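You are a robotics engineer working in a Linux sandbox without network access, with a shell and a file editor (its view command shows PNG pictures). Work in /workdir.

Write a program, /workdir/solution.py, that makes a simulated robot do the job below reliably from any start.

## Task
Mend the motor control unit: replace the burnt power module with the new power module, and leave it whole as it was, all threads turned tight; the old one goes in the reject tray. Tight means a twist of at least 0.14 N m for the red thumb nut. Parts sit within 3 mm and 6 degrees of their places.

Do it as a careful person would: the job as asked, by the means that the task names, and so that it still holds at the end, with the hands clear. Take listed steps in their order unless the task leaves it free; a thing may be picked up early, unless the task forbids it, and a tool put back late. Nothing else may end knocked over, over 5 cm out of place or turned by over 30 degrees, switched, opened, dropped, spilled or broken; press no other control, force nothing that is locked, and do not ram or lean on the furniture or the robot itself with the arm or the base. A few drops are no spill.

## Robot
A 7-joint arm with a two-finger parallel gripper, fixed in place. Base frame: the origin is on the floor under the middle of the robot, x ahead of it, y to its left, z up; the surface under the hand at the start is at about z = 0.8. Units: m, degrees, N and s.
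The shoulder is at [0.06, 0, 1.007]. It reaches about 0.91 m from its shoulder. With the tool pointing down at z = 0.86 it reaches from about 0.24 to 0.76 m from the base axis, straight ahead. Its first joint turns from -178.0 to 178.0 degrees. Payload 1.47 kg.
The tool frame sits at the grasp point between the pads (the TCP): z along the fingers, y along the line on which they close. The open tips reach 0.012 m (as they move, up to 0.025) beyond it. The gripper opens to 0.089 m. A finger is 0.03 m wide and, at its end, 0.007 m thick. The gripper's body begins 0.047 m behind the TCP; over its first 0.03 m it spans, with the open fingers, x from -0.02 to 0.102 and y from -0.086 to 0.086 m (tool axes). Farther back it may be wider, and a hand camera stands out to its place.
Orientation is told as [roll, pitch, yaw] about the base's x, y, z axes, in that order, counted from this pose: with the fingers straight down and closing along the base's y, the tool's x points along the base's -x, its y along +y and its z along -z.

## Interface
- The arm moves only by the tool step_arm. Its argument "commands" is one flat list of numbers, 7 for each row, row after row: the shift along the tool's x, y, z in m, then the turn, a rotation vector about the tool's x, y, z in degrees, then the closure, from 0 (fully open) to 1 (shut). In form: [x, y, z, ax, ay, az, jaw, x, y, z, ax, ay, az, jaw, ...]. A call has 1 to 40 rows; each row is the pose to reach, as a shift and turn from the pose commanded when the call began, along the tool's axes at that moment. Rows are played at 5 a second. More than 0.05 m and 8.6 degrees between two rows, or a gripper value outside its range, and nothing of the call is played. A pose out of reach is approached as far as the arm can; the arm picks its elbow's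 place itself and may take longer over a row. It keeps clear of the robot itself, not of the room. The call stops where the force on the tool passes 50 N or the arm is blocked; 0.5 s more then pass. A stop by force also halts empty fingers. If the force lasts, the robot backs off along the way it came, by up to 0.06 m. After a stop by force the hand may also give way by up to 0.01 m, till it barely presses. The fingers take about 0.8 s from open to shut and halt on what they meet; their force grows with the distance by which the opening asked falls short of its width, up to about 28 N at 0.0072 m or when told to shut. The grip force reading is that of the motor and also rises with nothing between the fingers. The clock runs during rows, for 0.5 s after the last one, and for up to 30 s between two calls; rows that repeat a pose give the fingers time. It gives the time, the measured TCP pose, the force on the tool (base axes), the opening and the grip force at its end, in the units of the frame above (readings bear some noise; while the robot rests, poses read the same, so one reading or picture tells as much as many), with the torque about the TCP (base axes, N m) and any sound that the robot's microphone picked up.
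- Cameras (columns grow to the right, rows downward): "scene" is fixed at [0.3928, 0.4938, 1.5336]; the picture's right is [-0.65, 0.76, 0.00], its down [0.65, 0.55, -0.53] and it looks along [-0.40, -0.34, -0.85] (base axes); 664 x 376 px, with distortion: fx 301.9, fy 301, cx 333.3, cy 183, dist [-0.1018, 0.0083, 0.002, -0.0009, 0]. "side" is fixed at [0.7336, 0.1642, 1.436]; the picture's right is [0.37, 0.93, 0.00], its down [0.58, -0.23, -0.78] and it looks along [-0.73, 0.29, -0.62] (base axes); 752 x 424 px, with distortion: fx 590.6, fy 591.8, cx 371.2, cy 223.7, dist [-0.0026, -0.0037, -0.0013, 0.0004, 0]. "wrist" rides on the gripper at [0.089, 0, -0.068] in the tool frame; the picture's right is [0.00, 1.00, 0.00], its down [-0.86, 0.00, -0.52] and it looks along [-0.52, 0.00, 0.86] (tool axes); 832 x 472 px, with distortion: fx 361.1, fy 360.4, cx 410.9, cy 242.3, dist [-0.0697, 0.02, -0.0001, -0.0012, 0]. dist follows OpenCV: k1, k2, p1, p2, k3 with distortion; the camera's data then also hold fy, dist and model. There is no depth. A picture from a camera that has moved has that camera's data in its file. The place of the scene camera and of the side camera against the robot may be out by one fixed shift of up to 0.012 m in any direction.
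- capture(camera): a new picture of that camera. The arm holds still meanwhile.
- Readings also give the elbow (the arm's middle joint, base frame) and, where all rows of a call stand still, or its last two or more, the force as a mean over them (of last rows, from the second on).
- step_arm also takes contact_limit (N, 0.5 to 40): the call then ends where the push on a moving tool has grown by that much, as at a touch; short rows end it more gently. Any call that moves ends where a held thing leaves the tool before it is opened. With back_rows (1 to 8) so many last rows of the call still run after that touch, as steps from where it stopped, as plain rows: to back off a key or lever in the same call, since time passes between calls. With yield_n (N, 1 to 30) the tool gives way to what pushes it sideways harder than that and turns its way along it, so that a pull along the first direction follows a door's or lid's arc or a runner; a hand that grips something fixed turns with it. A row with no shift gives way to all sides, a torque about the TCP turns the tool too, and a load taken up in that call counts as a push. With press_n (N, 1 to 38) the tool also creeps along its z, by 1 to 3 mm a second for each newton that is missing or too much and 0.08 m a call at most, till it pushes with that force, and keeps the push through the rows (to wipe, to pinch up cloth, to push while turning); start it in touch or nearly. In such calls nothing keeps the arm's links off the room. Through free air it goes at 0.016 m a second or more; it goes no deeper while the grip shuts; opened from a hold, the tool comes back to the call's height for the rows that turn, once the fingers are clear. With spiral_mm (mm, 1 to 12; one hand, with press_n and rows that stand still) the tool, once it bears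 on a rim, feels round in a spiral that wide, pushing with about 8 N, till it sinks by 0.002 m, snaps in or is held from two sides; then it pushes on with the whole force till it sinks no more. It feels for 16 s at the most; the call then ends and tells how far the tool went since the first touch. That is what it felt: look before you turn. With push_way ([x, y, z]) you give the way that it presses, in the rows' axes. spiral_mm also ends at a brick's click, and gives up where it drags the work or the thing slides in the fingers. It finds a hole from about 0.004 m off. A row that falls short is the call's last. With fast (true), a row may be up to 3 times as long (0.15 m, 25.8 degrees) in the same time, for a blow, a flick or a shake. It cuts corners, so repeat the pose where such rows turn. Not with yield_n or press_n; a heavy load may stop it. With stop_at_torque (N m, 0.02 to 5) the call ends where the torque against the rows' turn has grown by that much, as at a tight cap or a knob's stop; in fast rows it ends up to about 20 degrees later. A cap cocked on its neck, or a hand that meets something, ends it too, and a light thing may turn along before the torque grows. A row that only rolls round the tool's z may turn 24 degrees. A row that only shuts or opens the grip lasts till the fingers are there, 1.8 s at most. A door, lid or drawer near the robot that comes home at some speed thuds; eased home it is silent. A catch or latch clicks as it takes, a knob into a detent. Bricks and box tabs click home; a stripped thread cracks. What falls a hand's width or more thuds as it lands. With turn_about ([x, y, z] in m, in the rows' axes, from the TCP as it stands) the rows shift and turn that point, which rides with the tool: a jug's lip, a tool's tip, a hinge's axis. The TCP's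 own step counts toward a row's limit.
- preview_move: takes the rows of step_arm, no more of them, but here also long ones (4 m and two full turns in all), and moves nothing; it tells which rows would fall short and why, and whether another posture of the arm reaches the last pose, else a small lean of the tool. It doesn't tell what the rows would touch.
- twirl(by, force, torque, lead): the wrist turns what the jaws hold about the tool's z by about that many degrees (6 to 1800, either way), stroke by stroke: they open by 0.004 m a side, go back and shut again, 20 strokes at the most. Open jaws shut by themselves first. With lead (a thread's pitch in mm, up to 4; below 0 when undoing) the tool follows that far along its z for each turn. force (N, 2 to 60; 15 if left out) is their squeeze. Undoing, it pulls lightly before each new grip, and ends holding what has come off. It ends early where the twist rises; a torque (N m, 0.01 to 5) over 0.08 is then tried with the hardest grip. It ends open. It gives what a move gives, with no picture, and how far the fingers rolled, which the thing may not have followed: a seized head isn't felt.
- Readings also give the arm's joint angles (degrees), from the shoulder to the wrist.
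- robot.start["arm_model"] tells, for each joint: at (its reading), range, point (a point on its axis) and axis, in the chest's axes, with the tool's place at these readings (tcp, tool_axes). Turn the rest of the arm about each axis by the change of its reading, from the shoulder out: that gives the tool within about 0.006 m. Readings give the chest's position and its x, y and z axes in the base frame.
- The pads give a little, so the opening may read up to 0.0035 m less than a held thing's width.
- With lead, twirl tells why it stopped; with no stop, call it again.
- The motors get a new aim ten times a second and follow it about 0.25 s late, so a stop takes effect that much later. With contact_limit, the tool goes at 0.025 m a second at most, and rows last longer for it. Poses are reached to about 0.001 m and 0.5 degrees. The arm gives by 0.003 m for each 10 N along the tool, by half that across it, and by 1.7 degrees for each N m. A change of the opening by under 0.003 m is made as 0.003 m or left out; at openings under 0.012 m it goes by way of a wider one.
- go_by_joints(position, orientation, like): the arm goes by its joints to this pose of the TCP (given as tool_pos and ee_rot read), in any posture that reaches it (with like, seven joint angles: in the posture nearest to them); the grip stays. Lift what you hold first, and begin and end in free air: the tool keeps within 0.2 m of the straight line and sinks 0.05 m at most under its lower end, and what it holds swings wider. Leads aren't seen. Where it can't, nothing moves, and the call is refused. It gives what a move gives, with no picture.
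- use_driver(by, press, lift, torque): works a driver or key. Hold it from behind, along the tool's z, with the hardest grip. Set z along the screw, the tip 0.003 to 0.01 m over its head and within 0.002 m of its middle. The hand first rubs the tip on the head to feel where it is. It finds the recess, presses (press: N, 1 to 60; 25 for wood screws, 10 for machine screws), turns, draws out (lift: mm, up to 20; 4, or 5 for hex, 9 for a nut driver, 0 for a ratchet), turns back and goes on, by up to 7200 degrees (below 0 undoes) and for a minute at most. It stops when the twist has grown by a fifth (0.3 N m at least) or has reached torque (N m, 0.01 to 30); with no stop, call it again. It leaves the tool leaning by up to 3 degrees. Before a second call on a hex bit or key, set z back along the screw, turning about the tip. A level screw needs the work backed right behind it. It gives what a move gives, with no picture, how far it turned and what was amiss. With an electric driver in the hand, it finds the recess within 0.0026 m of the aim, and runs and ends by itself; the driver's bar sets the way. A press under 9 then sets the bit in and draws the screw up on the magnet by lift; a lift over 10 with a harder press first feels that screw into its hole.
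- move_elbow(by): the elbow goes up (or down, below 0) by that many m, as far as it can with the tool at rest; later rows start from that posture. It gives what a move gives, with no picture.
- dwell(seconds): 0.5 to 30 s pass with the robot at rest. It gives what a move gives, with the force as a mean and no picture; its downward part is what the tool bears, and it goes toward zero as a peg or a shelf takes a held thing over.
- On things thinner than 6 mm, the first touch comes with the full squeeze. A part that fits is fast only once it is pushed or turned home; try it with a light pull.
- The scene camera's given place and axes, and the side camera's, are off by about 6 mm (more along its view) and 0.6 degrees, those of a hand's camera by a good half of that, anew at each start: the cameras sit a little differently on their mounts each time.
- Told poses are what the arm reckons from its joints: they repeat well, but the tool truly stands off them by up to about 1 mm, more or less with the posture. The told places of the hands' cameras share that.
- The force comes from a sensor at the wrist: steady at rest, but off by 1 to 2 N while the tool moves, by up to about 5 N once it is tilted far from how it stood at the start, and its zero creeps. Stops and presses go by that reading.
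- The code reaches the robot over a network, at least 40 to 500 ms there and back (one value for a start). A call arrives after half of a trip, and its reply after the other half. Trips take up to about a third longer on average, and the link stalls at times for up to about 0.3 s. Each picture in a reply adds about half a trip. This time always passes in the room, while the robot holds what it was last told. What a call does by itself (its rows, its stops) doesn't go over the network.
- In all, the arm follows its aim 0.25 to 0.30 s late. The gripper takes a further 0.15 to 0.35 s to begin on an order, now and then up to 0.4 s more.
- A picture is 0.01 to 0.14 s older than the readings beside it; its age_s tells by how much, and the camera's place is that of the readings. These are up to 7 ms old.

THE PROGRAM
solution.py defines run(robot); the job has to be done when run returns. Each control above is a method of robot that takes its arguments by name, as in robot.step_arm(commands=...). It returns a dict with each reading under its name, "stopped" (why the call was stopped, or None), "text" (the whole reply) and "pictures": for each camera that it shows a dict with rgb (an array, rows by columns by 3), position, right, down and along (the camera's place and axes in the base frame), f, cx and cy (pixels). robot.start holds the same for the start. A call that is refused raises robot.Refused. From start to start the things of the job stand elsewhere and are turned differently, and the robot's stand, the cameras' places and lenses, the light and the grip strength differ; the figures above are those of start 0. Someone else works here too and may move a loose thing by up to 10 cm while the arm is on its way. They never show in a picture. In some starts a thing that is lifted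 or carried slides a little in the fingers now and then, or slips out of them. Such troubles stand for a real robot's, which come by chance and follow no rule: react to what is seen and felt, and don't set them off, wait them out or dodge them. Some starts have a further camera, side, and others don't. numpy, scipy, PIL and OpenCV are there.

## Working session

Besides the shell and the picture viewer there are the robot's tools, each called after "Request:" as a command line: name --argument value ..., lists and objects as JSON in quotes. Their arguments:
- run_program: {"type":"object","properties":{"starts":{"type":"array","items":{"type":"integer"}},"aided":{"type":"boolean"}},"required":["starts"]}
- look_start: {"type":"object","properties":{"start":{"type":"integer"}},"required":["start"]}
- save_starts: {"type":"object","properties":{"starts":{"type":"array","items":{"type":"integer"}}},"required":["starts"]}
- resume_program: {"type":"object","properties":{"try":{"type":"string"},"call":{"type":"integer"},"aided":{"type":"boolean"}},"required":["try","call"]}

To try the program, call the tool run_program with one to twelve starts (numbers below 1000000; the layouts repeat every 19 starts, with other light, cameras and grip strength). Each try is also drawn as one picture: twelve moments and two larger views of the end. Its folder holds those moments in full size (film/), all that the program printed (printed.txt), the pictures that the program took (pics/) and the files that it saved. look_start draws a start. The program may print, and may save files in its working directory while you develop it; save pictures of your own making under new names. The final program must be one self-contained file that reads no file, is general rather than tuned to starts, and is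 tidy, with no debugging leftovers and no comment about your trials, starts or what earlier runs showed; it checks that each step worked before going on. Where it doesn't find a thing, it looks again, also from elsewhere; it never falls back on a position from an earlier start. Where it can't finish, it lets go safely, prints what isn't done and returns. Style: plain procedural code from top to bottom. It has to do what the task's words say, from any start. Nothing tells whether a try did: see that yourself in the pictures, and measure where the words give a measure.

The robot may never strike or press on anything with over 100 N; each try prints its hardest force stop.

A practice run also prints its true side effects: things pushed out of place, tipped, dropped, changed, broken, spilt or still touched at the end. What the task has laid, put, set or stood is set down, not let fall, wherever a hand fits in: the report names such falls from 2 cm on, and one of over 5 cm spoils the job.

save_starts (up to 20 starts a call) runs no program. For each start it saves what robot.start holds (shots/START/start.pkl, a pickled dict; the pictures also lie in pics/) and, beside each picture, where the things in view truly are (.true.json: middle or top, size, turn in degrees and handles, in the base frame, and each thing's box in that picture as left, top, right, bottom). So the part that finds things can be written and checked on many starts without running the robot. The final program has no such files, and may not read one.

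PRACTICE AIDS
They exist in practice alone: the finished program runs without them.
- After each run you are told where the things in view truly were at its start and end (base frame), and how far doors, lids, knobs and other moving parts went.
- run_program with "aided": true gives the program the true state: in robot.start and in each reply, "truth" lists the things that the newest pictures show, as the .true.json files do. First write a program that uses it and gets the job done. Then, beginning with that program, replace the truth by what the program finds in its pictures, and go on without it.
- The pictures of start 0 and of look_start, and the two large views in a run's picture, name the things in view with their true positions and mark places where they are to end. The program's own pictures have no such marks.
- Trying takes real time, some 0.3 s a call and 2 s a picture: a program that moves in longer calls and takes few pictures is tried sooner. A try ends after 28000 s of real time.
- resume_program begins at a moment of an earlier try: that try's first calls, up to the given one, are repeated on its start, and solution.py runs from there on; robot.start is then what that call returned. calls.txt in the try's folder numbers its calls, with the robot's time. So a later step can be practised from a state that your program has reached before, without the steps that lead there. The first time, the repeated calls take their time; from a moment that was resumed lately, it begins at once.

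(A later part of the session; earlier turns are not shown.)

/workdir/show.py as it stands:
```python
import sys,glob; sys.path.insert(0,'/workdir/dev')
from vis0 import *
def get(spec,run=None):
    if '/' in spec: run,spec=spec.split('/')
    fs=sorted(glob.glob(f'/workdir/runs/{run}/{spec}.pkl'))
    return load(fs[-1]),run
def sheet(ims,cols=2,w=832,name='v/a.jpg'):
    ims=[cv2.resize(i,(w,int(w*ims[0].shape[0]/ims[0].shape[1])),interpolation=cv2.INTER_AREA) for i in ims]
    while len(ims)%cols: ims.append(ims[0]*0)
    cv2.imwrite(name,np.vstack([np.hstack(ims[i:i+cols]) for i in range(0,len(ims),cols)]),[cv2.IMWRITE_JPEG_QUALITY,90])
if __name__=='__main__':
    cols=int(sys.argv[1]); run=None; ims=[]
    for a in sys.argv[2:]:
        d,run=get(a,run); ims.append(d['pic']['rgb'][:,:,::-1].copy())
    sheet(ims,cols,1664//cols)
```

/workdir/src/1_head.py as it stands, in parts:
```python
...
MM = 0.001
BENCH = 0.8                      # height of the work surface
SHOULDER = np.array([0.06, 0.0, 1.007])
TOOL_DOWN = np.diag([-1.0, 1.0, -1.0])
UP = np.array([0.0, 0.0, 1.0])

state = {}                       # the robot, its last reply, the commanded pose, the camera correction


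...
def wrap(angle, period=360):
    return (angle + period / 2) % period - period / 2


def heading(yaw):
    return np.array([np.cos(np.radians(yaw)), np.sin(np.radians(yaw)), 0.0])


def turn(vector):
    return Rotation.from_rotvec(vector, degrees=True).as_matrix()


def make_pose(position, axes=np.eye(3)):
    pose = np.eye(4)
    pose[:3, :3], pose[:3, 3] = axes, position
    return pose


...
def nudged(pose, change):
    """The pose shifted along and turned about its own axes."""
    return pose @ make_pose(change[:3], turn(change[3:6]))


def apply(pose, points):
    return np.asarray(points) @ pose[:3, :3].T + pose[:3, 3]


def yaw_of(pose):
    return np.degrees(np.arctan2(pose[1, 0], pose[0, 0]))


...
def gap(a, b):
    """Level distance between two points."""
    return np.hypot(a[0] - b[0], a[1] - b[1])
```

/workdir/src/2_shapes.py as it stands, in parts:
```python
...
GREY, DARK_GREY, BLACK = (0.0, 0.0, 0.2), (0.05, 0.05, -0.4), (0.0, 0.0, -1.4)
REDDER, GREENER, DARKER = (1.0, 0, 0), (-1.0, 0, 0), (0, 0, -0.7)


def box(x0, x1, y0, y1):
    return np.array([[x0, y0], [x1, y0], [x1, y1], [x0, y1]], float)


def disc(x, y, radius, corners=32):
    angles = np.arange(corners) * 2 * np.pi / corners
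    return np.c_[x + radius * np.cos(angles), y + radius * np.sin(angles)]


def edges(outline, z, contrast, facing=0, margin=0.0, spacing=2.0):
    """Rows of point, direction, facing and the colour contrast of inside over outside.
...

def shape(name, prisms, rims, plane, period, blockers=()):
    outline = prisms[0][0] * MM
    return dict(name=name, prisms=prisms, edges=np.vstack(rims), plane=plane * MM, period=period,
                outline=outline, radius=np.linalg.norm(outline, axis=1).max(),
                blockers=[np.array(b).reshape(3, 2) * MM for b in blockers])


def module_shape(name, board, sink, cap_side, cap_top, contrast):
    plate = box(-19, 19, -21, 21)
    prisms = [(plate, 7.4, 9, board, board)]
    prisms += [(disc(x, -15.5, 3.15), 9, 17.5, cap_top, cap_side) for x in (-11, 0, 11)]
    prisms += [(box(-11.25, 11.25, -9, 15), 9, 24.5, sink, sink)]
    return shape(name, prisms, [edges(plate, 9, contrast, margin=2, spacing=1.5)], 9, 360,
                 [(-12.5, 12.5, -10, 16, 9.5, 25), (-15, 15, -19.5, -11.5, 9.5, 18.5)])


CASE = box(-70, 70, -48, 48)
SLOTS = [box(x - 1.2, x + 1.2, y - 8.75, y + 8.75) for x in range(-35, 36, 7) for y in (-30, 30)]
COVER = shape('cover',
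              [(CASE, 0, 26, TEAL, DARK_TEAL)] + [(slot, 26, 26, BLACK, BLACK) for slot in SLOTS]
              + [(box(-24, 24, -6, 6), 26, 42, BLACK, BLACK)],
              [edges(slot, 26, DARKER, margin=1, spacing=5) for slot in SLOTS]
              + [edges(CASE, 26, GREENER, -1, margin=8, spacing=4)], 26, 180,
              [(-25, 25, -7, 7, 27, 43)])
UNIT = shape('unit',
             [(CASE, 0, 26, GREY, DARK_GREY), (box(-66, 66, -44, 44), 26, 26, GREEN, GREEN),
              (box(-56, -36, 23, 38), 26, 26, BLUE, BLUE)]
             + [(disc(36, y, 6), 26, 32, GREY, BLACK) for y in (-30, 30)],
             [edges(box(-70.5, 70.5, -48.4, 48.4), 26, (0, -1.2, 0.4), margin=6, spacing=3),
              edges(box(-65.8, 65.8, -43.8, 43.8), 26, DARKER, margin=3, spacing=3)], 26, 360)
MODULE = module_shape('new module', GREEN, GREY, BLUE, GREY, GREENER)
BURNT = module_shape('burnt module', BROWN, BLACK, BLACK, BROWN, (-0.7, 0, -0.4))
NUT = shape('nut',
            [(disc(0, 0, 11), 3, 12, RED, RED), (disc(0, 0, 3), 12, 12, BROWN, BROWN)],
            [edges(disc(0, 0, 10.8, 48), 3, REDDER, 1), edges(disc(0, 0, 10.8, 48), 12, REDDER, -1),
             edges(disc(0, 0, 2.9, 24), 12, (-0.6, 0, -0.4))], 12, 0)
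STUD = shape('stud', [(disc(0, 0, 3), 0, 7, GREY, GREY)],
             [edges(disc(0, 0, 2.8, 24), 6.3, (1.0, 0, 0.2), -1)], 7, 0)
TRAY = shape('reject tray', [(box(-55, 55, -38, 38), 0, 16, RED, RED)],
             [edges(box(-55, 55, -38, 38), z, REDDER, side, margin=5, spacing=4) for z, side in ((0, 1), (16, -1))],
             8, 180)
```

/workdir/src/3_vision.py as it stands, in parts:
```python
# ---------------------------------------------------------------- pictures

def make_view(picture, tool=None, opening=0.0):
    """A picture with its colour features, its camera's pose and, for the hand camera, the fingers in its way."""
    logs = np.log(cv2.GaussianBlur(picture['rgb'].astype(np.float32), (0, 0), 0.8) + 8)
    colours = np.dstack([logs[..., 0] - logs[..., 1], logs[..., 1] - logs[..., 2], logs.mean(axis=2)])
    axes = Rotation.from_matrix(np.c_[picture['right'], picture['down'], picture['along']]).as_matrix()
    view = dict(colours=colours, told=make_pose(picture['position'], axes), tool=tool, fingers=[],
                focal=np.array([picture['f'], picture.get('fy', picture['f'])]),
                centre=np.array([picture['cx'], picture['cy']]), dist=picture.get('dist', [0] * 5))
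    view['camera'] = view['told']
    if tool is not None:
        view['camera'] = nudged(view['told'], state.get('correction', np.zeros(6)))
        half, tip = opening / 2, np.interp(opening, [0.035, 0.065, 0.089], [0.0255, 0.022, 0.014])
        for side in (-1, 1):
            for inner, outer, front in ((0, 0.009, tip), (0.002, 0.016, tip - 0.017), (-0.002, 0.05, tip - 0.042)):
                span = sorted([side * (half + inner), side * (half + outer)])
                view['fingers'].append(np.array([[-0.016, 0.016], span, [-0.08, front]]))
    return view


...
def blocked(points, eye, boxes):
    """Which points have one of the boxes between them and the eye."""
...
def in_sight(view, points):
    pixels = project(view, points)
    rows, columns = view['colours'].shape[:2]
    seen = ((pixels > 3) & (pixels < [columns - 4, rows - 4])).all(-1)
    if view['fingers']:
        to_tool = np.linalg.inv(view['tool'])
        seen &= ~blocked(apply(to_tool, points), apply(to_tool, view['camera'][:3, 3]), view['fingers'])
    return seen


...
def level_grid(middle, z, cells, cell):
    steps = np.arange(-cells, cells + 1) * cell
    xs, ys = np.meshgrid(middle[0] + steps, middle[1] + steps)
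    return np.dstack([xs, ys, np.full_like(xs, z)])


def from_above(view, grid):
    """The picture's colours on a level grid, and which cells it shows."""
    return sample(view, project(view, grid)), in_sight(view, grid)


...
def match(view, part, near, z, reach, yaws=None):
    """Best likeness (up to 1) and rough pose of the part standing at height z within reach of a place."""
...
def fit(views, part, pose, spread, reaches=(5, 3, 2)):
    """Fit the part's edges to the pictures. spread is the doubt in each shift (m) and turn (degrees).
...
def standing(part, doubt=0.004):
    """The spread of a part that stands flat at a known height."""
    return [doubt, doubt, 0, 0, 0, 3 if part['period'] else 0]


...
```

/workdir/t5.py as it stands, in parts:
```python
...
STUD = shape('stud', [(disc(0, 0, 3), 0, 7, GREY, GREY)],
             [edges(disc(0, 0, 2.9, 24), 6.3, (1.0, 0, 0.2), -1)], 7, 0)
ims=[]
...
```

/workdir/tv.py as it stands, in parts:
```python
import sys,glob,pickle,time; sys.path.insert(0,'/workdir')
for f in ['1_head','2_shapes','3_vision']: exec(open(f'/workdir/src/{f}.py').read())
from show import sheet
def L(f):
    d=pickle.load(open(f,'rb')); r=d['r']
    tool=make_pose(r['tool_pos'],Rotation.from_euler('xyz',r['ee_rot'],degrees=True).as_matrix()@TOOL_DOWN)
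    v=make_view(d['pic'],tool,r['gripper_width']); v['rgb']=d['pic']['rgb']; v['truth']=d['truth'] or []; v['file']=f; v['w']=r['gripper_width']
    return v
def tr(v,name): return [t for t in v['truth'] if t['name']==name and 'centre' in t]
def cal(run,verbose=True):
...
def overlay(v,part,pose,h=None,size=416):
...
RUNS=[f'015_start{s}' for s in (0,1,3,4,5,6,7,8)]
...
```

Request:
resume_program --try "runs/015_start7" --call 218 --aided true

```text
start 7: the program ran to its end; ended at 473 s after 39 calls; force stops 0; side effects: cb nut is still touched; picture: runs/016_start7/film.png
truly, at the start (base frame, m): motor control unit middle [0.311, 0.333, 0.83], turned 40.0 degrees; control unit cover middle [0.311, 0.333, 0.847], turned 40.0 degrees; power module middle [0.565, 0.25, 0.812], turned -85.0 degrees; red thumb nut middle [0.269, 0.298, 0.858], turned 40.0 degrees; red thumb nut middle [0.354, 0.368, 0.858], turned 40.0 degrees; reject tray top [0.409, 0.525, 0.802], turned 3.0 degrees; reject tray middle [0.409, 0.525, 0.808], turned 3.0 degrees; tested parts tray middle [0.26, 0.555, 0.808], turned 0.0 degrees; flux pen middle [0.321, 0.625, 0.806], turned -90.0 degrees
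truly, at the end (base frame, m): motor control unit middle [0.31, 0.332, 0.83], turned 40.0 degrees; control unit cover middle [0.31, 0.333, 0.847], turned 40.0 degrees; power module middle [0.304, 0.327, 0.828], turned 40.0 degrees; red thumb nut middle [0.268, 0.297, 0.858], turned 30.0 degrees; red thumb nut middle [0.44, 0.315, 0.806], turned 147.0 degrees; burnt power module middle [0.412, 0.521, 0.814], turned 40.0 degrees; reject tray top [0.409, 0.525, 0.802], turned 3.0 degrees; tested parts tray middle [0.26, 0.555, 0.808], turned 0.0 degrees; reject tray middle [0.409, 0.525, 0.808], turned 3.0 degrees; parts scale tare button middle [0.127, 0.563, 0.819], slid to -0.0 (shut 0.0, open 0.002); flux pen middle [0.321, 0.625, 0.806], turned -90.0 degrees; parts scale middle [0.085, 0.625, 0.809], turned 0.0 degrees; soldering tile middle [0.32, 0.71, 0.803], turned 0.0 degrees; load switch board middle [0.32, 0.714, 0.808], turned 0.0 degrees
truly, parts that move: parts scale tare button slides from 0 (shut) to 2 (open) mm: -0 at the start, -0 to -0 on the way, -0 at the end; solder reel turns from 0 (shut) to 360 (open) degrees: -0 at the start, -0 to -0 on the way, -0 at the end
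```

```bash
cd /workdir && cut -c1-330 runs/016_start7/log.txt | sed -E 's/p \[[^]]*, ([0-9.]+)\]/z \1/; s/w 0.*j37//'
```

```text
[0] start 394.1 z 879.7 r [0.2, 0.0, -4.7] F [-0.8, 0.3, 0.4] Tz 0.0  7.9 -122.5
[1] turn 395.9 z 879.3 r [0.1, -0.2, -125.5] F [-0.9, 0.2, 0.5] Tz 0.01  22.6 -5.2
[2] twirl 422.2 z 878.7 r [0.1, 0.6, 154.6] F [-0.7, 0.0, 0.3] Tz 0.01  33.4 72.1 mean force: [-0.64, 0.06, 0.31] fingers rolled: 310.0 strokes: 4 stopped: the twist at the wrist rose to the torque asked for
['strokes: 4', 'stopped: the twist at the wrist rose to the torque asked for']
NUT after twirl [0.268, 0.297, 0.858] 16.0
[3] twirl 435.0 z 878.6 r [0.0, 0.5, 141.7] F [-0.7, 0.0, 0.4] Tz 0.01  35.3 84.3 mean force: [-0.68, 0.08, 0.33] fingers rolled: 11.0 strokes: 2 stopped: the twist at the wrist rose to the torque asked for
['strokes: 2', 'stopped: the twist at the wrist rose to the torque asked for']
NUT after twirl [0.268, 0.297, 0.858] 21.0
[4] twirl 447.4 z 878.6 r [0.0, 0.5, 139.4] F [-0.8, 0.1, 0.3] Tz 0.01  35.7 86.4 mean force: [-0.76, 0.06, 0.38] fingers rolled: 1.0 strokes: 2 stopped: the twist at the wrist rose to the torque asked for
['strokes: 2', 'stopped: the twist at the wrist rose to the torque asked for']
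NUT after twirl [0.268, 0.297, 0.858] 18.0
[5] grip 449.1 z 878.6 r [0.0, 0.5, 139.4] F [-0.1, 0.9, 0.3] Tz -0.06  35.7 86.5 mean force: [-0.75, 0.08, 0.5]
[6] tight 450.1 z 878.6 r [0.0, -0.1, 136.7] F [-0.8, -0.2, 0.4] Tz 0.22  35.7 88.3
[7] tight 451.2 z 878.6 r [0.1, -0.1, 133.9] F [-0.8, 0.4, 0.5] Tz 0.23  36.1 90.9
[8] tight 452.2 z 878.6 r [0.0, -0.2, 130.6] F [-1.4, -0.2, 0.3] Tz 0.15  36.5 94.0
[9] tight 453.3 z 878.6 r [0.0, -0.2, 127.8] F [-0.2, 0.6, 0.5] Tz 0.19  37.0 96.7
[10] tight 454.3 z 878.6 r [0.0, -0.2, 124.5] F [-0.4, 0.5, 0.6] Tz 0.22  37.5 99.8
[11] tight 455.4 z 878.6 r [0.0, -0.2, 121.6] F [-0.7, 0.5, 0.4] Tz 0.17  37.9 102.5
[12] tight 456.4 z 878.6 r [-0.1, -0.2, 118.9] F [-0.9, 0.4, 0.4] Tz 0.2  38.3 105.1
[13] tight 457.4 z 878.6 r [-0.1, -0.2, 116.0] F [-0.4, 0.5, 0.5] Tz 0.28  38.8 107.8
NUT after manual [0.268, 0.297, 0.858] 16.0
[14] grip 458.9 z 878.6 r [-0.1, -0.2, 115.4] F [-0.9, 0.1, 0.4] Tz 0.0  38.8 108.2 mean force: [-0.69, 0.51, 0.26]
[15] grip 460.4 z 878.7 r [-0.1, -0.2, 115.4] F [0.0, 0.5, 0.8] Tz 0.1  38.8 108.2 mean force: [-0.3, 0.38, 0.46]
[16] loosen 461.4 z 878.8 r [0.0, 0.0, 116.9] F [-0.7, 0.3, 0.6] Tz -0.19  38.7 107.1
NUT  [0.268, 0.297, 0.858] 16.0
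[17] loosen 462.7 z 878.7 r [0.0, 0.0, 118.8] F [-0.3, 0.3, 0.5] Tz -0.19  38.4 105.3
NUT  [0.268, 0.297, 0.858] 16.0
[18] loosen 463.9 z 878.7 r [0.0, 0.0, 120.9] F [-0.7, 0.5, 0.5] Tz -0.15  38.1 103.3
NUT  [0.268, 0.297, 0.858] 16.0
[19] loosen 465.2 z 878.7 r [0.0, 0.0, 123.0] F [-0.5, 0.6, 0.5] Tz -0.1  37.8 101.3
NUT  [0.268, 0.297, 0.858] 18.0
[20] loosen 466.4 z 878.7 r [0.0, 0.0, 124.9] F [-1.1, -0.6, 1.1] Tz -0.18  37.5 99.5
NUT  [0.268, 0.297, 0.858] 20.0
[21] loosen 467.7 z 878.7 r [0.0, 0.0, 127.1] F [-0.5, 0.8, 0.4] Tz -0.11  37.1 97.5
NUT  [0.268, 0.297, 0.858] 22.0
[22] loosen 468.9 z 878.7 r [0.0, 0.0, 129.1] F [0.0, 1.2, 0.5] Tz -0.13  36.8 95.5
NUT  [0.268, 0.297, 0.858] 24.0
[23] loosen 470.2 z 878.7 r [0.0, 0.0, 131.1] F [-0.9, -0.2, 0.9] Tz 0.03  36.5 93.7
NUT  [0.268, 0.297, 0.858] 26.0
[24] loosen 471.4 z 878.7 r [0.0, 0.0, 133.2] F [-1.1, 0.0, 0.5] Tz -0.1  36.2 91.6
NUT  [0.268, 0.297, 0.858] 28.0
[25] loosen 472.7 z 878.7 r [0.0, 0.0, 135.2] F [-0.9, 0.0, 0.5] Tz -0.04  35.9 89.7
NUT  [0.268, 0.297, 0.858] 30.0
```

```bash
cd /workdir && python3 - <<'E'
import re
s=open('src/1_head.py').read()
s=s.replace("state = {}                       # the robot, its last reply, the commanded pose, the camera correction\n",
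'''state = {}                       # the robot, its last reply, what it was last told, what it holds
things = {}                      # by name: each thing's part, its pose and, while it is held, its pose in the hand


class Unfinished(Exception):
    """The job cannot go on."""


class Slipped(Exception):
    """The held thing has left the fingers."""
''')
open('src/1_head.py','w').write(s)
s=open('src/2_shapes.py').read()
s=s.replace("""REDDER, GREENER, DARKER = (1.0, 0, 0), (-1.0, 0, 0), (0, 0, -0.7)
""","""REDDER, GREENER, DARKER = (1.0, 0, 0), (-1.0, 0, 0), (0, 0, -0.7)
REDDISH, TEALISH = ((0.6, -0.4, 0), (3, 0.45, 9)), ((-2, -0.3, 0), (-0.12, 0.15, 9))
GREENISH, DARKISH = ((-2, 0.08, 0), (-0.12, 1.5, 9)), ((-0.3, -0.3, 0), (0.55, 0.6, 4.3))
WOODEN = ((0.08, 0.14, 3.5), (0.55, 0.7, 9))
""")
s=s.replace('''def shape(name, prisms, rims, plane, period, blockers=()):
    outline = prisms[0][0] * MM
    return dict(name=name, prisms=prisms, edges=np.vstack(rims), plane=plane * MM, period=period,
                outline=outline, radius=np.linalg.norm(outline, axis=1).max(),
                blockers=[np.array(b).reshape(3, 2) * MM for b in blockers])
''','''def shape(name, prisms, rims, plane, period, tint=None, blockers=(), **more):
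    """plane is the height of the face that shows most, period the turn after which the part looks the same."""
    outline = prisms[0][0] * MM
    return dict(name=name, prisms=prisms, edges=np.vstack(rims), plane=plane * MM, period=period, tint=tint,
                outline=outline, radius=np.linalg.norm(outline, axis=1).max(), top=max(p[2] for p in prisms) * MM,
                blockers=[np.array(b).reshape(3, 2) * MM for b in blockers], **more)


def grasp(point, turns, width, opening, play):
    """Where the TCP goes, the turns of the hand that suit, the jaws' widths, and how the part can slide in them."""
    return dict(point=np.array(point) * MM, turns=turns, width=width * MM, opening=opening * MM,
                play=np.array(play) * [MM, MM, MM, 1, 1, 1])
''')
s=s.replace("def module_shape(name, board, sink, cap_side, cap_top, contrast):","def module_shape(name, board, sink, cap_side, cap_top, contrast, tint):")
s=s.replace('''9, 360,
                 [(-12.5, 12.5, -10, 16, 9.5, 25), (-15, 15, -19.5, -11.5, 9.5, 18.5)])''','''9, 360, tint,
                 [(-12.5, 12.5, -10, 16, 9.5, 25), (-15, 15, -19.5, -11.5, 9.5, 18.5)],
                 **grasp((0, 5.5, 36.5), (90, -90), 22, 36, (0.3, 0.3, 3, 0, 0, 0.3)))''')
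s=s.replace('''26, 180,
              [(-25, 25, -7, 7, 27, 43)])''','''26, 180, TEALISH,
              [(-25, 25, -7, 7, 27, 43)], **grasp((0, 0, 51.5), (0, 180), 12.8, 30, (2, 1, 3, 1.5, 1.5, 1.5)))''')
s=s.replace("for y in (-30, 30)],\n             [edges(box(-70.5","for y in (-30, 30)]\n             + [(disc(x, 0, 3), 26, 59, GREY, GREY) for x in (-55, 55)],\n             [edges(box(-70.5")
s=s.replace("spacing=3)], 26, 360)","spacing=3)], 26, 360, GREENISH)")
s=s.replace("GREY, GREENER)","GREY, GREENER, GREENISH)").replace("(-0.7, 0, -0.4))\nNUT","(-0.7, 0, -0.4), DARKISH)\nNUT")
s=s.replace("(-0.6, 0, -0.4))], 12, 0)","(-0.6, 0, -0.4))], 12, 0, REDDISH,\n            **grasp((0, 0, 26.5), range(0, 360, 15), 21.7, 33, (0.3, 0.3, 3, 0, 0, 0)))")
s=s.replace("[edges(disc(0, 0, 2.8, 24), 6.3","[edges(disc(0, 0, 2.9, 24), 6.3")
s=s.replace("             8, 180)","""             8, 180, REDDISH)

STUD_X, STUD_TOP = 0.055, 0.059  # on the unit
SOCKET = np.array([-0.008, 0, 0.0155])
PITCH = 0.001
RESTS = {('cover', 'unit'): 0.026, ('nut', 'cover'): 0.026, ('nut', 'reject tray'): 0.002}
for kind in ('new module', 'burnt module'):
    RESTS.update({(kind, 'unit'): SOCKET[2], (kind, 'cover'): 0.026, (kind, 'reject tray'): 0.002})""")
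open('src/2_shapes.py','w').write(s)
E
cat > src/4_arm.py <<'E'


# ---------------------------------------------------------------- the arm
# An aim is the tool's x, y, z and yaw, and its lean about the base's x and y.

def azimuth(place):
    return np.degrees(np.arctan2(place[1] - SHOULDER[1], place[0] - SHOULDER[0]))


def wrist_at(place, yaw):
    """The angle of the last joint with the tool at that place and yaw."""
    return wrap(azimuth(place) - 180 - yaw)


def yaw_at(place, wrist):
    return azimuth(place) - 180 - wrist


def lean_at(place, z):
    """The least outward lean of the fingers with which the arm reaches the place."""
    for angle in range(45):
        cos, sin = heading(angle)[:2]
        out, up = gap(place, SHOULDER) - 0.076 * cos - 0.247 * sin, z + 0.247 * cos - 0.076 * sin - SHOULDER[2]
        if np.hypot(out, up) < 0.635:
            break
    return angle * heading(azimuth(place) - 90)[:2]


def tool_at(aim):
    return make_pose(aim[:3], turn([aim[4], aim[5], 0]) @ turn(aim[3] * UP) @ TOOL_DOWN)


def aim_of(tool, wrist=0.0):
    """The aim for a tool pose, with the last joint within half a turn of the given angle."""
    place, axis = tool[:3, 3], np.cross(tool[:3, 2], UP)
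    lean = np.degrees(axis / np.sinc(np.arcsin(min(np.linalg.norm(axis), 1)) / np.pi))
    yaw = yaw_of(turn(-lean) @ tool[:3, :3] @ TOOL_DOWN)
    return np.array([*place, yaw_at(place, wrist + wrap(wrist_at(place, yaw) - wrist)), *lean[:2]])


def tool_now():
    reply = state['reply']
    return make_pose(reply['tool_pos'], Rotation.from_euler('xyz', reply['ee_rot'], degrees=True).as_matrix() @ TOOL_DOWN)


def height():
    return state['reply']['tool_pos'][2]


def adopt_reading():
    state['aim'] = aim_of(tool_now(), state['reply']['joint angles'][6])


def play(way, **options):
    """Run rows of (aim, opening of the jaws). Tells whether the tool got to the last of them."""
    base = np.linalg.inv(tool_at(state['aim']))
    rows = []
    for aim, opening in way:
        step = base @ tool_at(aim)
        rows += [*step[:3, 3], *Rotation.from_matrix(step[:3, :3]).as_rotvec(degrees=True), max(1 - opening / WIDE, 0)]
    reply = state['reply'] = state['robot'].step_arm(commands=[float(value) for value in rows], **options)
    state['aim'], state['opening'] = way[-1]
    arrived = not reply['stopped'] and 'out of reach' not in reply['text']
    if not arrived or 'press_n' in options:
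        adopt_reading()
    if state['held'] and reply['gripper_width'] < 0.4 * state['held']['part']['width']:
        raise Slipped
    return arrived


def move(aim, opening=None, step=0.04, rest=0, **options):
    """Go straight to the aim in rows of the given length, and stay there for some more rows."""
    start, change = state['aim'], np.array(aim, float) - state['aim']
    opening = state['opening'] if opening is None else opening
    only_rolls = not change[[0, 1, 2, 4, 5]].any() and not start[4:].any()
    count = max(1, np.ceil(np.linalg.norm(change[:3]) / step),
                np.ceil(np.linalg.norm(change[3:]) / (23.5 if only_rolls else 7.6)))
    way = [(start + change * min(k / count, 1), opening) for k in range(1, int(count) + 1 + rest)]
    return all(play(way[k:k + 40], **options) for k in range(0, len(way), 40))


def at_height(aim, z):
    return np.r_[aim[:2], z, aim[3:]]


def move_z(z, **options):
    return move(at_height(state['aim'], z), **options)


def rise(z, **options):
    """Go up into free air, where the reading tells again what the arm was last told."""
    if z > state['aim'][2] + 0.001:
        move_z(z, **options)
    error = np.linalg.inv(tool_at(state['aim'])) @ tool_now()
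    if np.linalg.norm(error[:3, 3]) > 0.002 or Rotation.from_matrix(error[:3, :3]).magnitude() > 0.02:
        adopt_reading()


def travel(aim, opening=None):
    """Go up, across and down to an aim in free air."""
    level = max(aim[2], state['aim'][2] if state['aim'][2] < CARRY else CARRY)
    if gap(aim, state['aim']) > 0.015 or abs(aim[3] - state['aim'][3]) > 20:
        level = max(level, CARRY)
    rise(level)
    for _ in range(3):
        if move(at_height(aim, level), opening, rest=int(level == aim[2])) and (level == aim[2] or move(aim, rest=1)):
            return
        rise(level)
    raise Unfinished('the arm cannot get to %s' % np.round(aim[:3], 2))


def over(place, z, wrist=None):
    """The aim above a place, by default with the last joint as it is."""
    if wrist is None:
        wrist = np.clip(yaw_at(state['aim'], 0) - state['aim'][3], -STROKE, STROKE)
    return np.array([place[0], place[1], z, yaw_at(place, wrist), *lean_at(place, z)])


def settle(aim):
    """Go to a nearby aim and trim away what the arm falls short of it."""
    move(aim, step=0.02, rest=1)
    for _ in range(3):
        error = aim[:2] - tool_now()[:2, 3]
        if np.hypot(*error) < 0.0006:
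            break
        move(state['aim'] + [*0.8 * error, 0, 0, 0, 0], rest=1)


def set_jaws(opening):
    play([(state['aim'], opening)])


def roll_rows(wrist, opening, lead=0.0):
    """Rows that turn the last joint to an angle, following a thread of the given pitch."""
    start = state['aim']
    by = yaw_at(start, wrist) - start[3]
    count = max(1, int(np.ceil(abs(by) / 23.5)))
    return [(start + np.array([0, 0, lead * by / 360, by, 0, 0]) * k / count, opening) for k in range(1, count + 1)]


def touch_down(expected, force=2.5, below=0.008, step=0.002):
    """Lower the tool until it bears on something. Gives the height there, or None if it meets nothing."""
    if state['aim'][2] > expected + 0.016:
        move_z(expected + 0.012, step=0.01, contact_limit=force + 2)
    last = np.inf
    for _ in range(6):
        if move_z(expected - below, step=step, contact_limit=force):
            return None
        if abs(height() - expected) < 0.002 or last - height() < 0.0007:
            break
        last = height()
    return height()


def press(force, rows=12, **options):
    """Push down where the tool stands. Tells whether something snapped home."""
    play([(state['aim'], state['opening'])] * rows, press_n=force, **options)
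    return 'snap' in state['reply']['text'].partition('heard')[2]
E
cat > src/5_find.py <<'E'


# ---------------------------------------------------------------- finding things

def look():
    """A view from the hand camera; what the hand holds counts as being in the way."""
    reply = state['robot'].capture(camera='wrist')
    view = make_view(reply['pictures']['wrist'], tool_now(), state['reply']['gripper_width'])
    if state['held']:
        part, hold = state['held']['part'], state['held']['hold']
        corners = apply(hold, [[x, y, z] for x, y in part['outline'] for z in (-0.002, part['plane'])])
        view['load'] = [np.c_[corners.min(axis=0) - 0.001, corners.max(axis=0) + 0.001]]
    return view


def survey(azimuths):
    """Views from high up, with the hand leaning so that its camera looks straight down."""
    views = []
    for angle in azimuths:
        place = SHOULDER + 0.49 * heading(angle)
        travel([*place[:2], BENCH + 0.33, yaw_at(place, 0), *31 * heading(angle - 90)[:2]], WIDE)
        views.append(look())
    return views


def distance_to(thing, points):
    """Level distance from the box around a thing, 0 inside it."""
    local = (np.asarray(points)[..., :2] - thing['pose'][:2, 3]) @ thing['pose'][:2, :2]
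    return np.linalg.norm(np.maximum(np.abs(local) - thing['part']['outline'].max(axis=0), 0), axis=-1)


def others(thing):
    return [other for other in things.values()
            if other is not thing and other is not state['held'] and other['pose'] is not None]


def floors(thing, place=None):
    """The heights at which the thing can stand, at one place or anywhere."""
    found = [BENCH]
    for other in others(thing):
        rest = RESTS.get((thing['part']['name'], other['part']['name']))
        if rest and (place is None or distance_to(other, place) == 0):
            found.append(other['pose'][2, 3] + rest)
    return sorted(set(np.round(found, 4)))


def patches(view, part, z):
    """The middles of the patches that have about the colour and size of the part."""
    camera, cell = view['camera'], 0.002
    grid = level_grid(camera[:3, 3] + camera[:3, 2] * (z - camera[2, 3]) / camera[2, 2], z + part['plane'], 320, cell)
    colours, seen = from_above(view, grid)
    mask = cv2.morphologyEx(cv2.inRange(colours, *part['tint']) * seen, cv2.MORPH_CLOSE, np.ones((7, 7)))
    _, _, stats, middles = cv2.connectedComponentsWithStats(mask)
    sizes = stats[1:, cv2.CC_STAT_AREA] * cell ** 2 / cv2.contourArea(part['outline'].astype(np.float32))
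    return [np.r_[grid[0, 0, :2] + cell * middle, z] for middle, size in zip(middles[1:], sizes) if 0.1 < size < 2.5]


def refine(views, part, pose, spread=None):
    """Fit a rough pose. The cover's slots look alike, so its fit also starts one slot to either side."""
    shifts = (0, -0.007, 0.007) if part is COVER else (0,)
    spread = standing(part) if spread is None else spread
    return max((fit(views, part, nudged(pose, [x, 0, 0, 0, 0, 0]), spread, (7, 4, 2)) for x in shifts),
               key=lambda result: result[1])


def guesses(views, thing):
    """Rough poses of what looks like the thing anywhere in the views, the likeliest first."""
    part, found = thing['part'], []
    twins = [other for other in others(thing) if other['part'] is part]
    for view in views:
        for z in floors(thing):
            for place in patches(view, part, z):
                if 0.2 < gap(place, SHOULDER) < 0.86 and z == floors(thing, place)[-1]:
                    score, pose = match(view, part, place, z, 0.4 * part['radius'] + 0.006)
                    if score > 0.45 and all(gap(pose[:3, 3], twin['pose'][:3, 3]) > 0.015 for twin in twins):
                        found.append((score, pose))
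    poses = []
    for _, pose in sorted(found, key=lambda guess: -guess[0]):
        if all(gap(pose[:3, 3], better[:3, 3]) > 0.03 for better in poses):
            poses.append(pose)
    return poses


def recognise(view, thing, pose):
    """The thing's measured pose if the view shows it close to the given one, else None."""
    part = thing['part']
    score, rough = match(view, part, pose[:3, 3], pose[2, 3], 0.014)
    starts = [pose, rough] if part in (COVER, UNIT) else [rough] * (score > 0.55)
    for start in starts:
        found, share = refine([view], part, start)
        if share > 0.66:
            if part['period'] == 180 and abs(wrap(yaw_of(found) - yaw_of(pose))) > 90:
                return nudged(found, [0, 0, 0, 0, 0, 180])
            return found
    return None


def view_from_above(thing, pose, above=0.0):
    part = thing['part']
    z = max(pose[2, 3] + part['top'] + part['radius'] + above, CARRY)
    travel(over(pose[:3, 3], z), None if state['held'] else WIDE)
    return look()


def locate(thing):
    """Measure a thing from above. If it is not where it was, look round, then survey the bench."""
    last = thing['pose']
    for attempt in range(5):
        if attempt == 0:
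            candidates = [last]
        elif attempt < 3:
            travel(over(last[:3, 3], BENCH + 0.22, 100 * (attempt - 1)), None if state['held'] else WIDE)
            candidates = [pose for pose in guesses([look()], thing) if gap(pose[:3, 3], last[:3, 3]) < 0.2]
        else:
            candidates = guesses(survey(azimuth(last[:3, 3]) + np.array([-30, 0, 30]) * (attempt - 2)), thing)
        for pose in candidates[:3]:
            pose = recognise(view_from_above(thing, pose), thing, pose)
            if pose is not None:
                return place_thing(thing, pose)
    raise Unfinished('the %s is not to be seen' % thing['part']['name'])


def place_thing(thing, pose):
    """Note a thing's pose. What stands on it, or is fixed under it, has gone along."""
    last = thing['pose']
    if thing['part']['period'] == 180 and abs(wrap(yaw_of(pose) - yaw_of(last))) > 90:
        pose = nudged(pose, [0, 0, 0, 0, 0, 180])
    group = [thing]
    if thing['on_unit']:
        group = [other for other in things.values() if other['on_unit']]
    for member in group:
        member['pose'] = pose @ np.linalg.inv(last) @ member['pose']


def map_bench(views, middle):
    """Note how much bare wood there is around each place of the bench."""
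    cell = 0.004
    grid = level_grid(middle, BENCH, 130, cell)
    room = np.zeros(grid.shape[:2])
    for view in views:
        colours, seen = from_above(view, grid)
        wooden = seen & (cv2.inRange(colours, *WOODEN) > 0)
        if wooden.sum() > 500:
            wood = np.median(colours[wooden], axis=0)
            bare = wooden & (np.abs(colours - wood) < [0.17, 0.22, 0.8]).all(axis=2)
            bare = np.pad(cv2.medianBlur(bare.astype(np.uint8), 3)[1:-1, 1:-1], 1)
            room = np.maximum(room, cv2.distanceTransform(bare, cv2.DIST_L2, 5) * cell)
    state['bench'] = grid, room


def free_spot(thing, near):
    """A bare place close by, with room for the thing and for the fingers."""
    grid, room = state['bench']
    radius = thing['part']['radius']
    for other in others(thing):
        if other['part']['top'] > 0.03 and thing['part'] is not COVER:
            room = np.minimum(room, distance_to(other, grid) - 0.02)
        else:
            room = np.minimum(room, distance_to(other, grid))
        if 'spot' in other:
            room = np.minimum(room, np.linalg.norm(grid - other['spot'], axis=2) - other['part']['radius'] - 0.02)
    out = np.linalg.norm(grid[..., :2] - SHOULDER[:2], axis=2)
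    cost = np.linalg.norm(grid[..., :2] - near[:2], axis=2) + 15 * np.maximum(radius + 0.035 - room, 0)
    cost[(out < 0.28) | (out > 0.62) | (room < 0.85 * radius + 0.005)] = np.inf
    if np.isinf(cost.min()):
        raise Unfinished('there is no room for the %s' % thing['part']['name'])
    return grid[np.unravel_index(cost.argmin(), cost.shape)]
E
python3 - <<'E'
s=open('/workdir/src/1_head.py').read()
s=s.replace("SHOULDER =","CARRY = BENCH + 0.1              # the TCP's height on the way, clear of the closed unit\nWIDE = 0.089                     # the jaws' full opening\nSTROKE = 120                     # how far the last joint turns to either side\nSHOULDER =")
open('/workdir/src/1_head.py','w').write(s)
s=open('/workdir/src/3_vision.py').read()
s=s.replace("tool=tool, fingers=[],","tool=tool, fingers=[], load=[],")
s=s.replace("""        to_tool = np.linalg.inv(view['tool'])
        seen &= ~blocked(apply(to_tool, points), apply(to_tool, view['camera'][:3, 3]), view['fingers'])""","""        to_tool = np.linalg.inv(view['tool'])
        seen &= ~blocked(apply(to_tool, points), apply(to_tool, view['camera'][:3, 3]), view['fingers'] + view['load'])""")
open('/workdir/src/3_vision.py','w').write(s)
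s=open('/workdir/src/5_find.py').read()
s=s.replace("if part in (COVER, UNIT) else","if part is COVER or part is UNIT else")
s=s.replace("""            if part['period'] == 180 and abs(wrap(yaw_of(found) - yaw_of(pose))) > 90:
                return nudged(found, [0, 0, 0, 0, 0, 180])
""","")
open('/workdir/src/5_find.py','w').write(s)
s=open('/workdir/tv.py').read()
s=s.replace("['1_head','2_shapes','3_vision']","['1_head','2_shapes','3_vision','4_arm','5_find']").replace("from show import sheet","from show import sheet\nstate['held']=None")
open('/workdir/tv.py','w').write(s)
E
cat > t6.py <<'E'
from tv import *
ims=[]
for r in RUNS:
    cal(r,False); G=lambda pat:[L(f) for f in sorted(glob.glob(f'runs/{r}/{pat}.pkl'))]
    o=r[9:]+'\n'
    for pat,part,name,z in (('open0',UNIT,'motor control unit',.8),('sock0',UNIT,'motor control unit',.8),('seated',UNIT,'motor control unit',.8),('open0',BURNT,'burnt power module',.8155),('burnt_look*',BURNT,'burnt power module',.8155),('tray',TRAY,'reject tray',.8),('parked*',BURNT,'burnt power module',.802),('seated',MODULE,'power module',.8155),('s?_held*',COVER,'control unit cover',.826),('n?_over',COVER,'control unit cover',.826)):
        vs=G(pat)
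        if pat=='parked*': vs=[v for v in vs if tr(v,name) and tr(v,name)[0]['centre'][2]<.82]
        for v in vs[-1:]:
            t=tr(v,name)
            if not t: continue
            t=t[0]
            sc,p=match(v,part,np.array(t['centre'])+[.004,.004,0],z,0.014)
            p,sh=refine([v],part,p)
            e=(p[:2,3]-t['centre'][:2])*1e3
            o+=f" {part['name'][:3]} {sc:.2f}/{sh:.2f}({e[0]:.1f},{e[1]:.1f},{wrap(yaw_of(p)-t['yaw'],part['period']):.0f})"
            if pat in('burnt_look*','tray','parked*'): ims.append(overlay(v,part,p,None,277))
    print(o)
sheet(ims,6,277)
E
python3 t6.py
```

```text
0
 uni 0.84/0.99(0.4,-0.3,0) uni 0.84/0.95(-0.2,-0.2,0) uni 0.83/0.93(-0.4,-0.1,0) bur 0.10/0.00(18.2,18.2,-154) bur 0.19/0.22(18.6,-9.0,87) rej 0.66/0.85(0.0,0.2,0) bur 0.58/0.91(0.0,0.1,-0) new 0.23/0.17(-7.5,17.9,51) cov 0.70/0.98(-0.5,0.1,0) cov 0.72/0.99(0.1,-0.2,0)
1
 uni 0.80/0.99(-0.7,-0.5,1) uni 0.85/0.94(-0.8,-0.2,-0) uni 0.85/0.94(-0.7,-0.1,1) bur 0.14/0.17(18.0,6.3,-93) bur 0.09/0.36(-12.9,18.6,1) rej 0.76/0.86(-1.1,0.4,0) bur 0.52/0.89(-0.8,0.8,0) new 0.29/0.38(-4.5,16.4,90) cov 0.79/1.00(-0.6,-0.9,0) cov 0.74/0.99(-0.9,-0.7,1)
3
 uni 0.81/0.99(-0.1,0.7,-1) uni 0.84/0.96(0.1,0.6,-1) uni 0.83/0.95(-0.6,0.5,-1) bur 0.12/0.12(18.0,7.9,-82) bur 0.17/0.22(17.5,-10.0,-15) rej 0.70/0.86(-0.7,0.2,-1) bur 0.57/0.92(-0.4,0.3,-1) new 0.27/0.11(-4.8,19.7,118) cov 0.64/0.95(-0.5,1.3,-0) cov 0.78/0.99(-0.1,0.5,-1)
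4
 uni 0.84/0.95(-0.2,0.3,-0) uni 0.85/0.94(-0.0,0.1,-0) uni 0.83/0.94(0.4,0.2,-0) bur 0.05/0.38(16.9,18.7,-90) bur 0.07/0.36(17.8,19.8,-89) rej 0.89/0.96(0.4,0.2,-0) bur 0.50/0.73(0.1,-0.2,-1) new 0.26/0.15(18.7,-9.7,-124) cov 0.71/1.00(0.6,0.2,-0) cov 0.63/1.00(-0.0,0.9,-0)
5
 uni 0.80/0.99(-0.8,-0.1,0) uni 0.82/0.94(-0.4,0.7,0) uni 0.81/0.95(-0.6,0.9,0) bur 0.16/0.34(-13.7,21.3,5) bur 0.10/0.24(1.9,16.8,0) rej 0.67/0.37(-0.0,3.2,-1) bur 0.56/0.97(0.1,1.9,-0) new 0.26/0.14(1.4,19.3,-119) cov 0.79/1.00(0.1,0.5,-0) cov 0.75/0.96(-0.3,0.5,0)
6
 uni 0.84/0.97(-0.3,0.2,1) uni 0.85/0.95(-0.6,0.3,1) uni 0.84/0.95(-0.4,-0.7,1) bur 0.04/0.33(16.1,19.1,-89) bur 0.06/0.35(16.6,20.1,-89) rej 0.95/1.00(0.1,0.3,0) new 0.22/0.13(18.0,19.1,42) cov 0.78/0.99(0.2,-0.7,1) cov 0.72/1.00(-0.3,-0.6,1)
7
 uni 0.83/0.99(-0.1,0.0,-1) uni 0.85/0.95(-0.3,0.1,-1) uni 0.84/0.95(-0.1,-0.3,-1) bur 0.13/0.09(20.7,9.6,-70) bur 0.16/0.22(18.3,-10.9,-20) rej 0.73/0.81(-1.0,0.2,-0) bur 0.55/0.95(-1.2,-0.1,-1) new 0.28/0.14(-5.7,18.6,-131) cov 0.63/0.96(-1.5,0.3,-1) cov 0.77/0.93(-1.1,0.6,-1)
8
 uni 0.79/0.97(-0.5,-1.1,-0) uni 0.80/0.94(-0.6,-0.9,0) uni 0.79/0.94(-0.6,-0.5,-0) bur 0.14/0.49(2.9,-0.9,-180) bur 0.16/0.48(20.8,13.3,90) rej 0.61/0.79(-1.2,-1.3,-0) bur 0.58/0.96(-0.2,-0.0,-1) new 0.19/0.12(21.3,-4.2,118) cov 0.74/0.98(-1.0,-0.7,0) cov 0.53/1.00(-1.0,-0.6,-0)
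```

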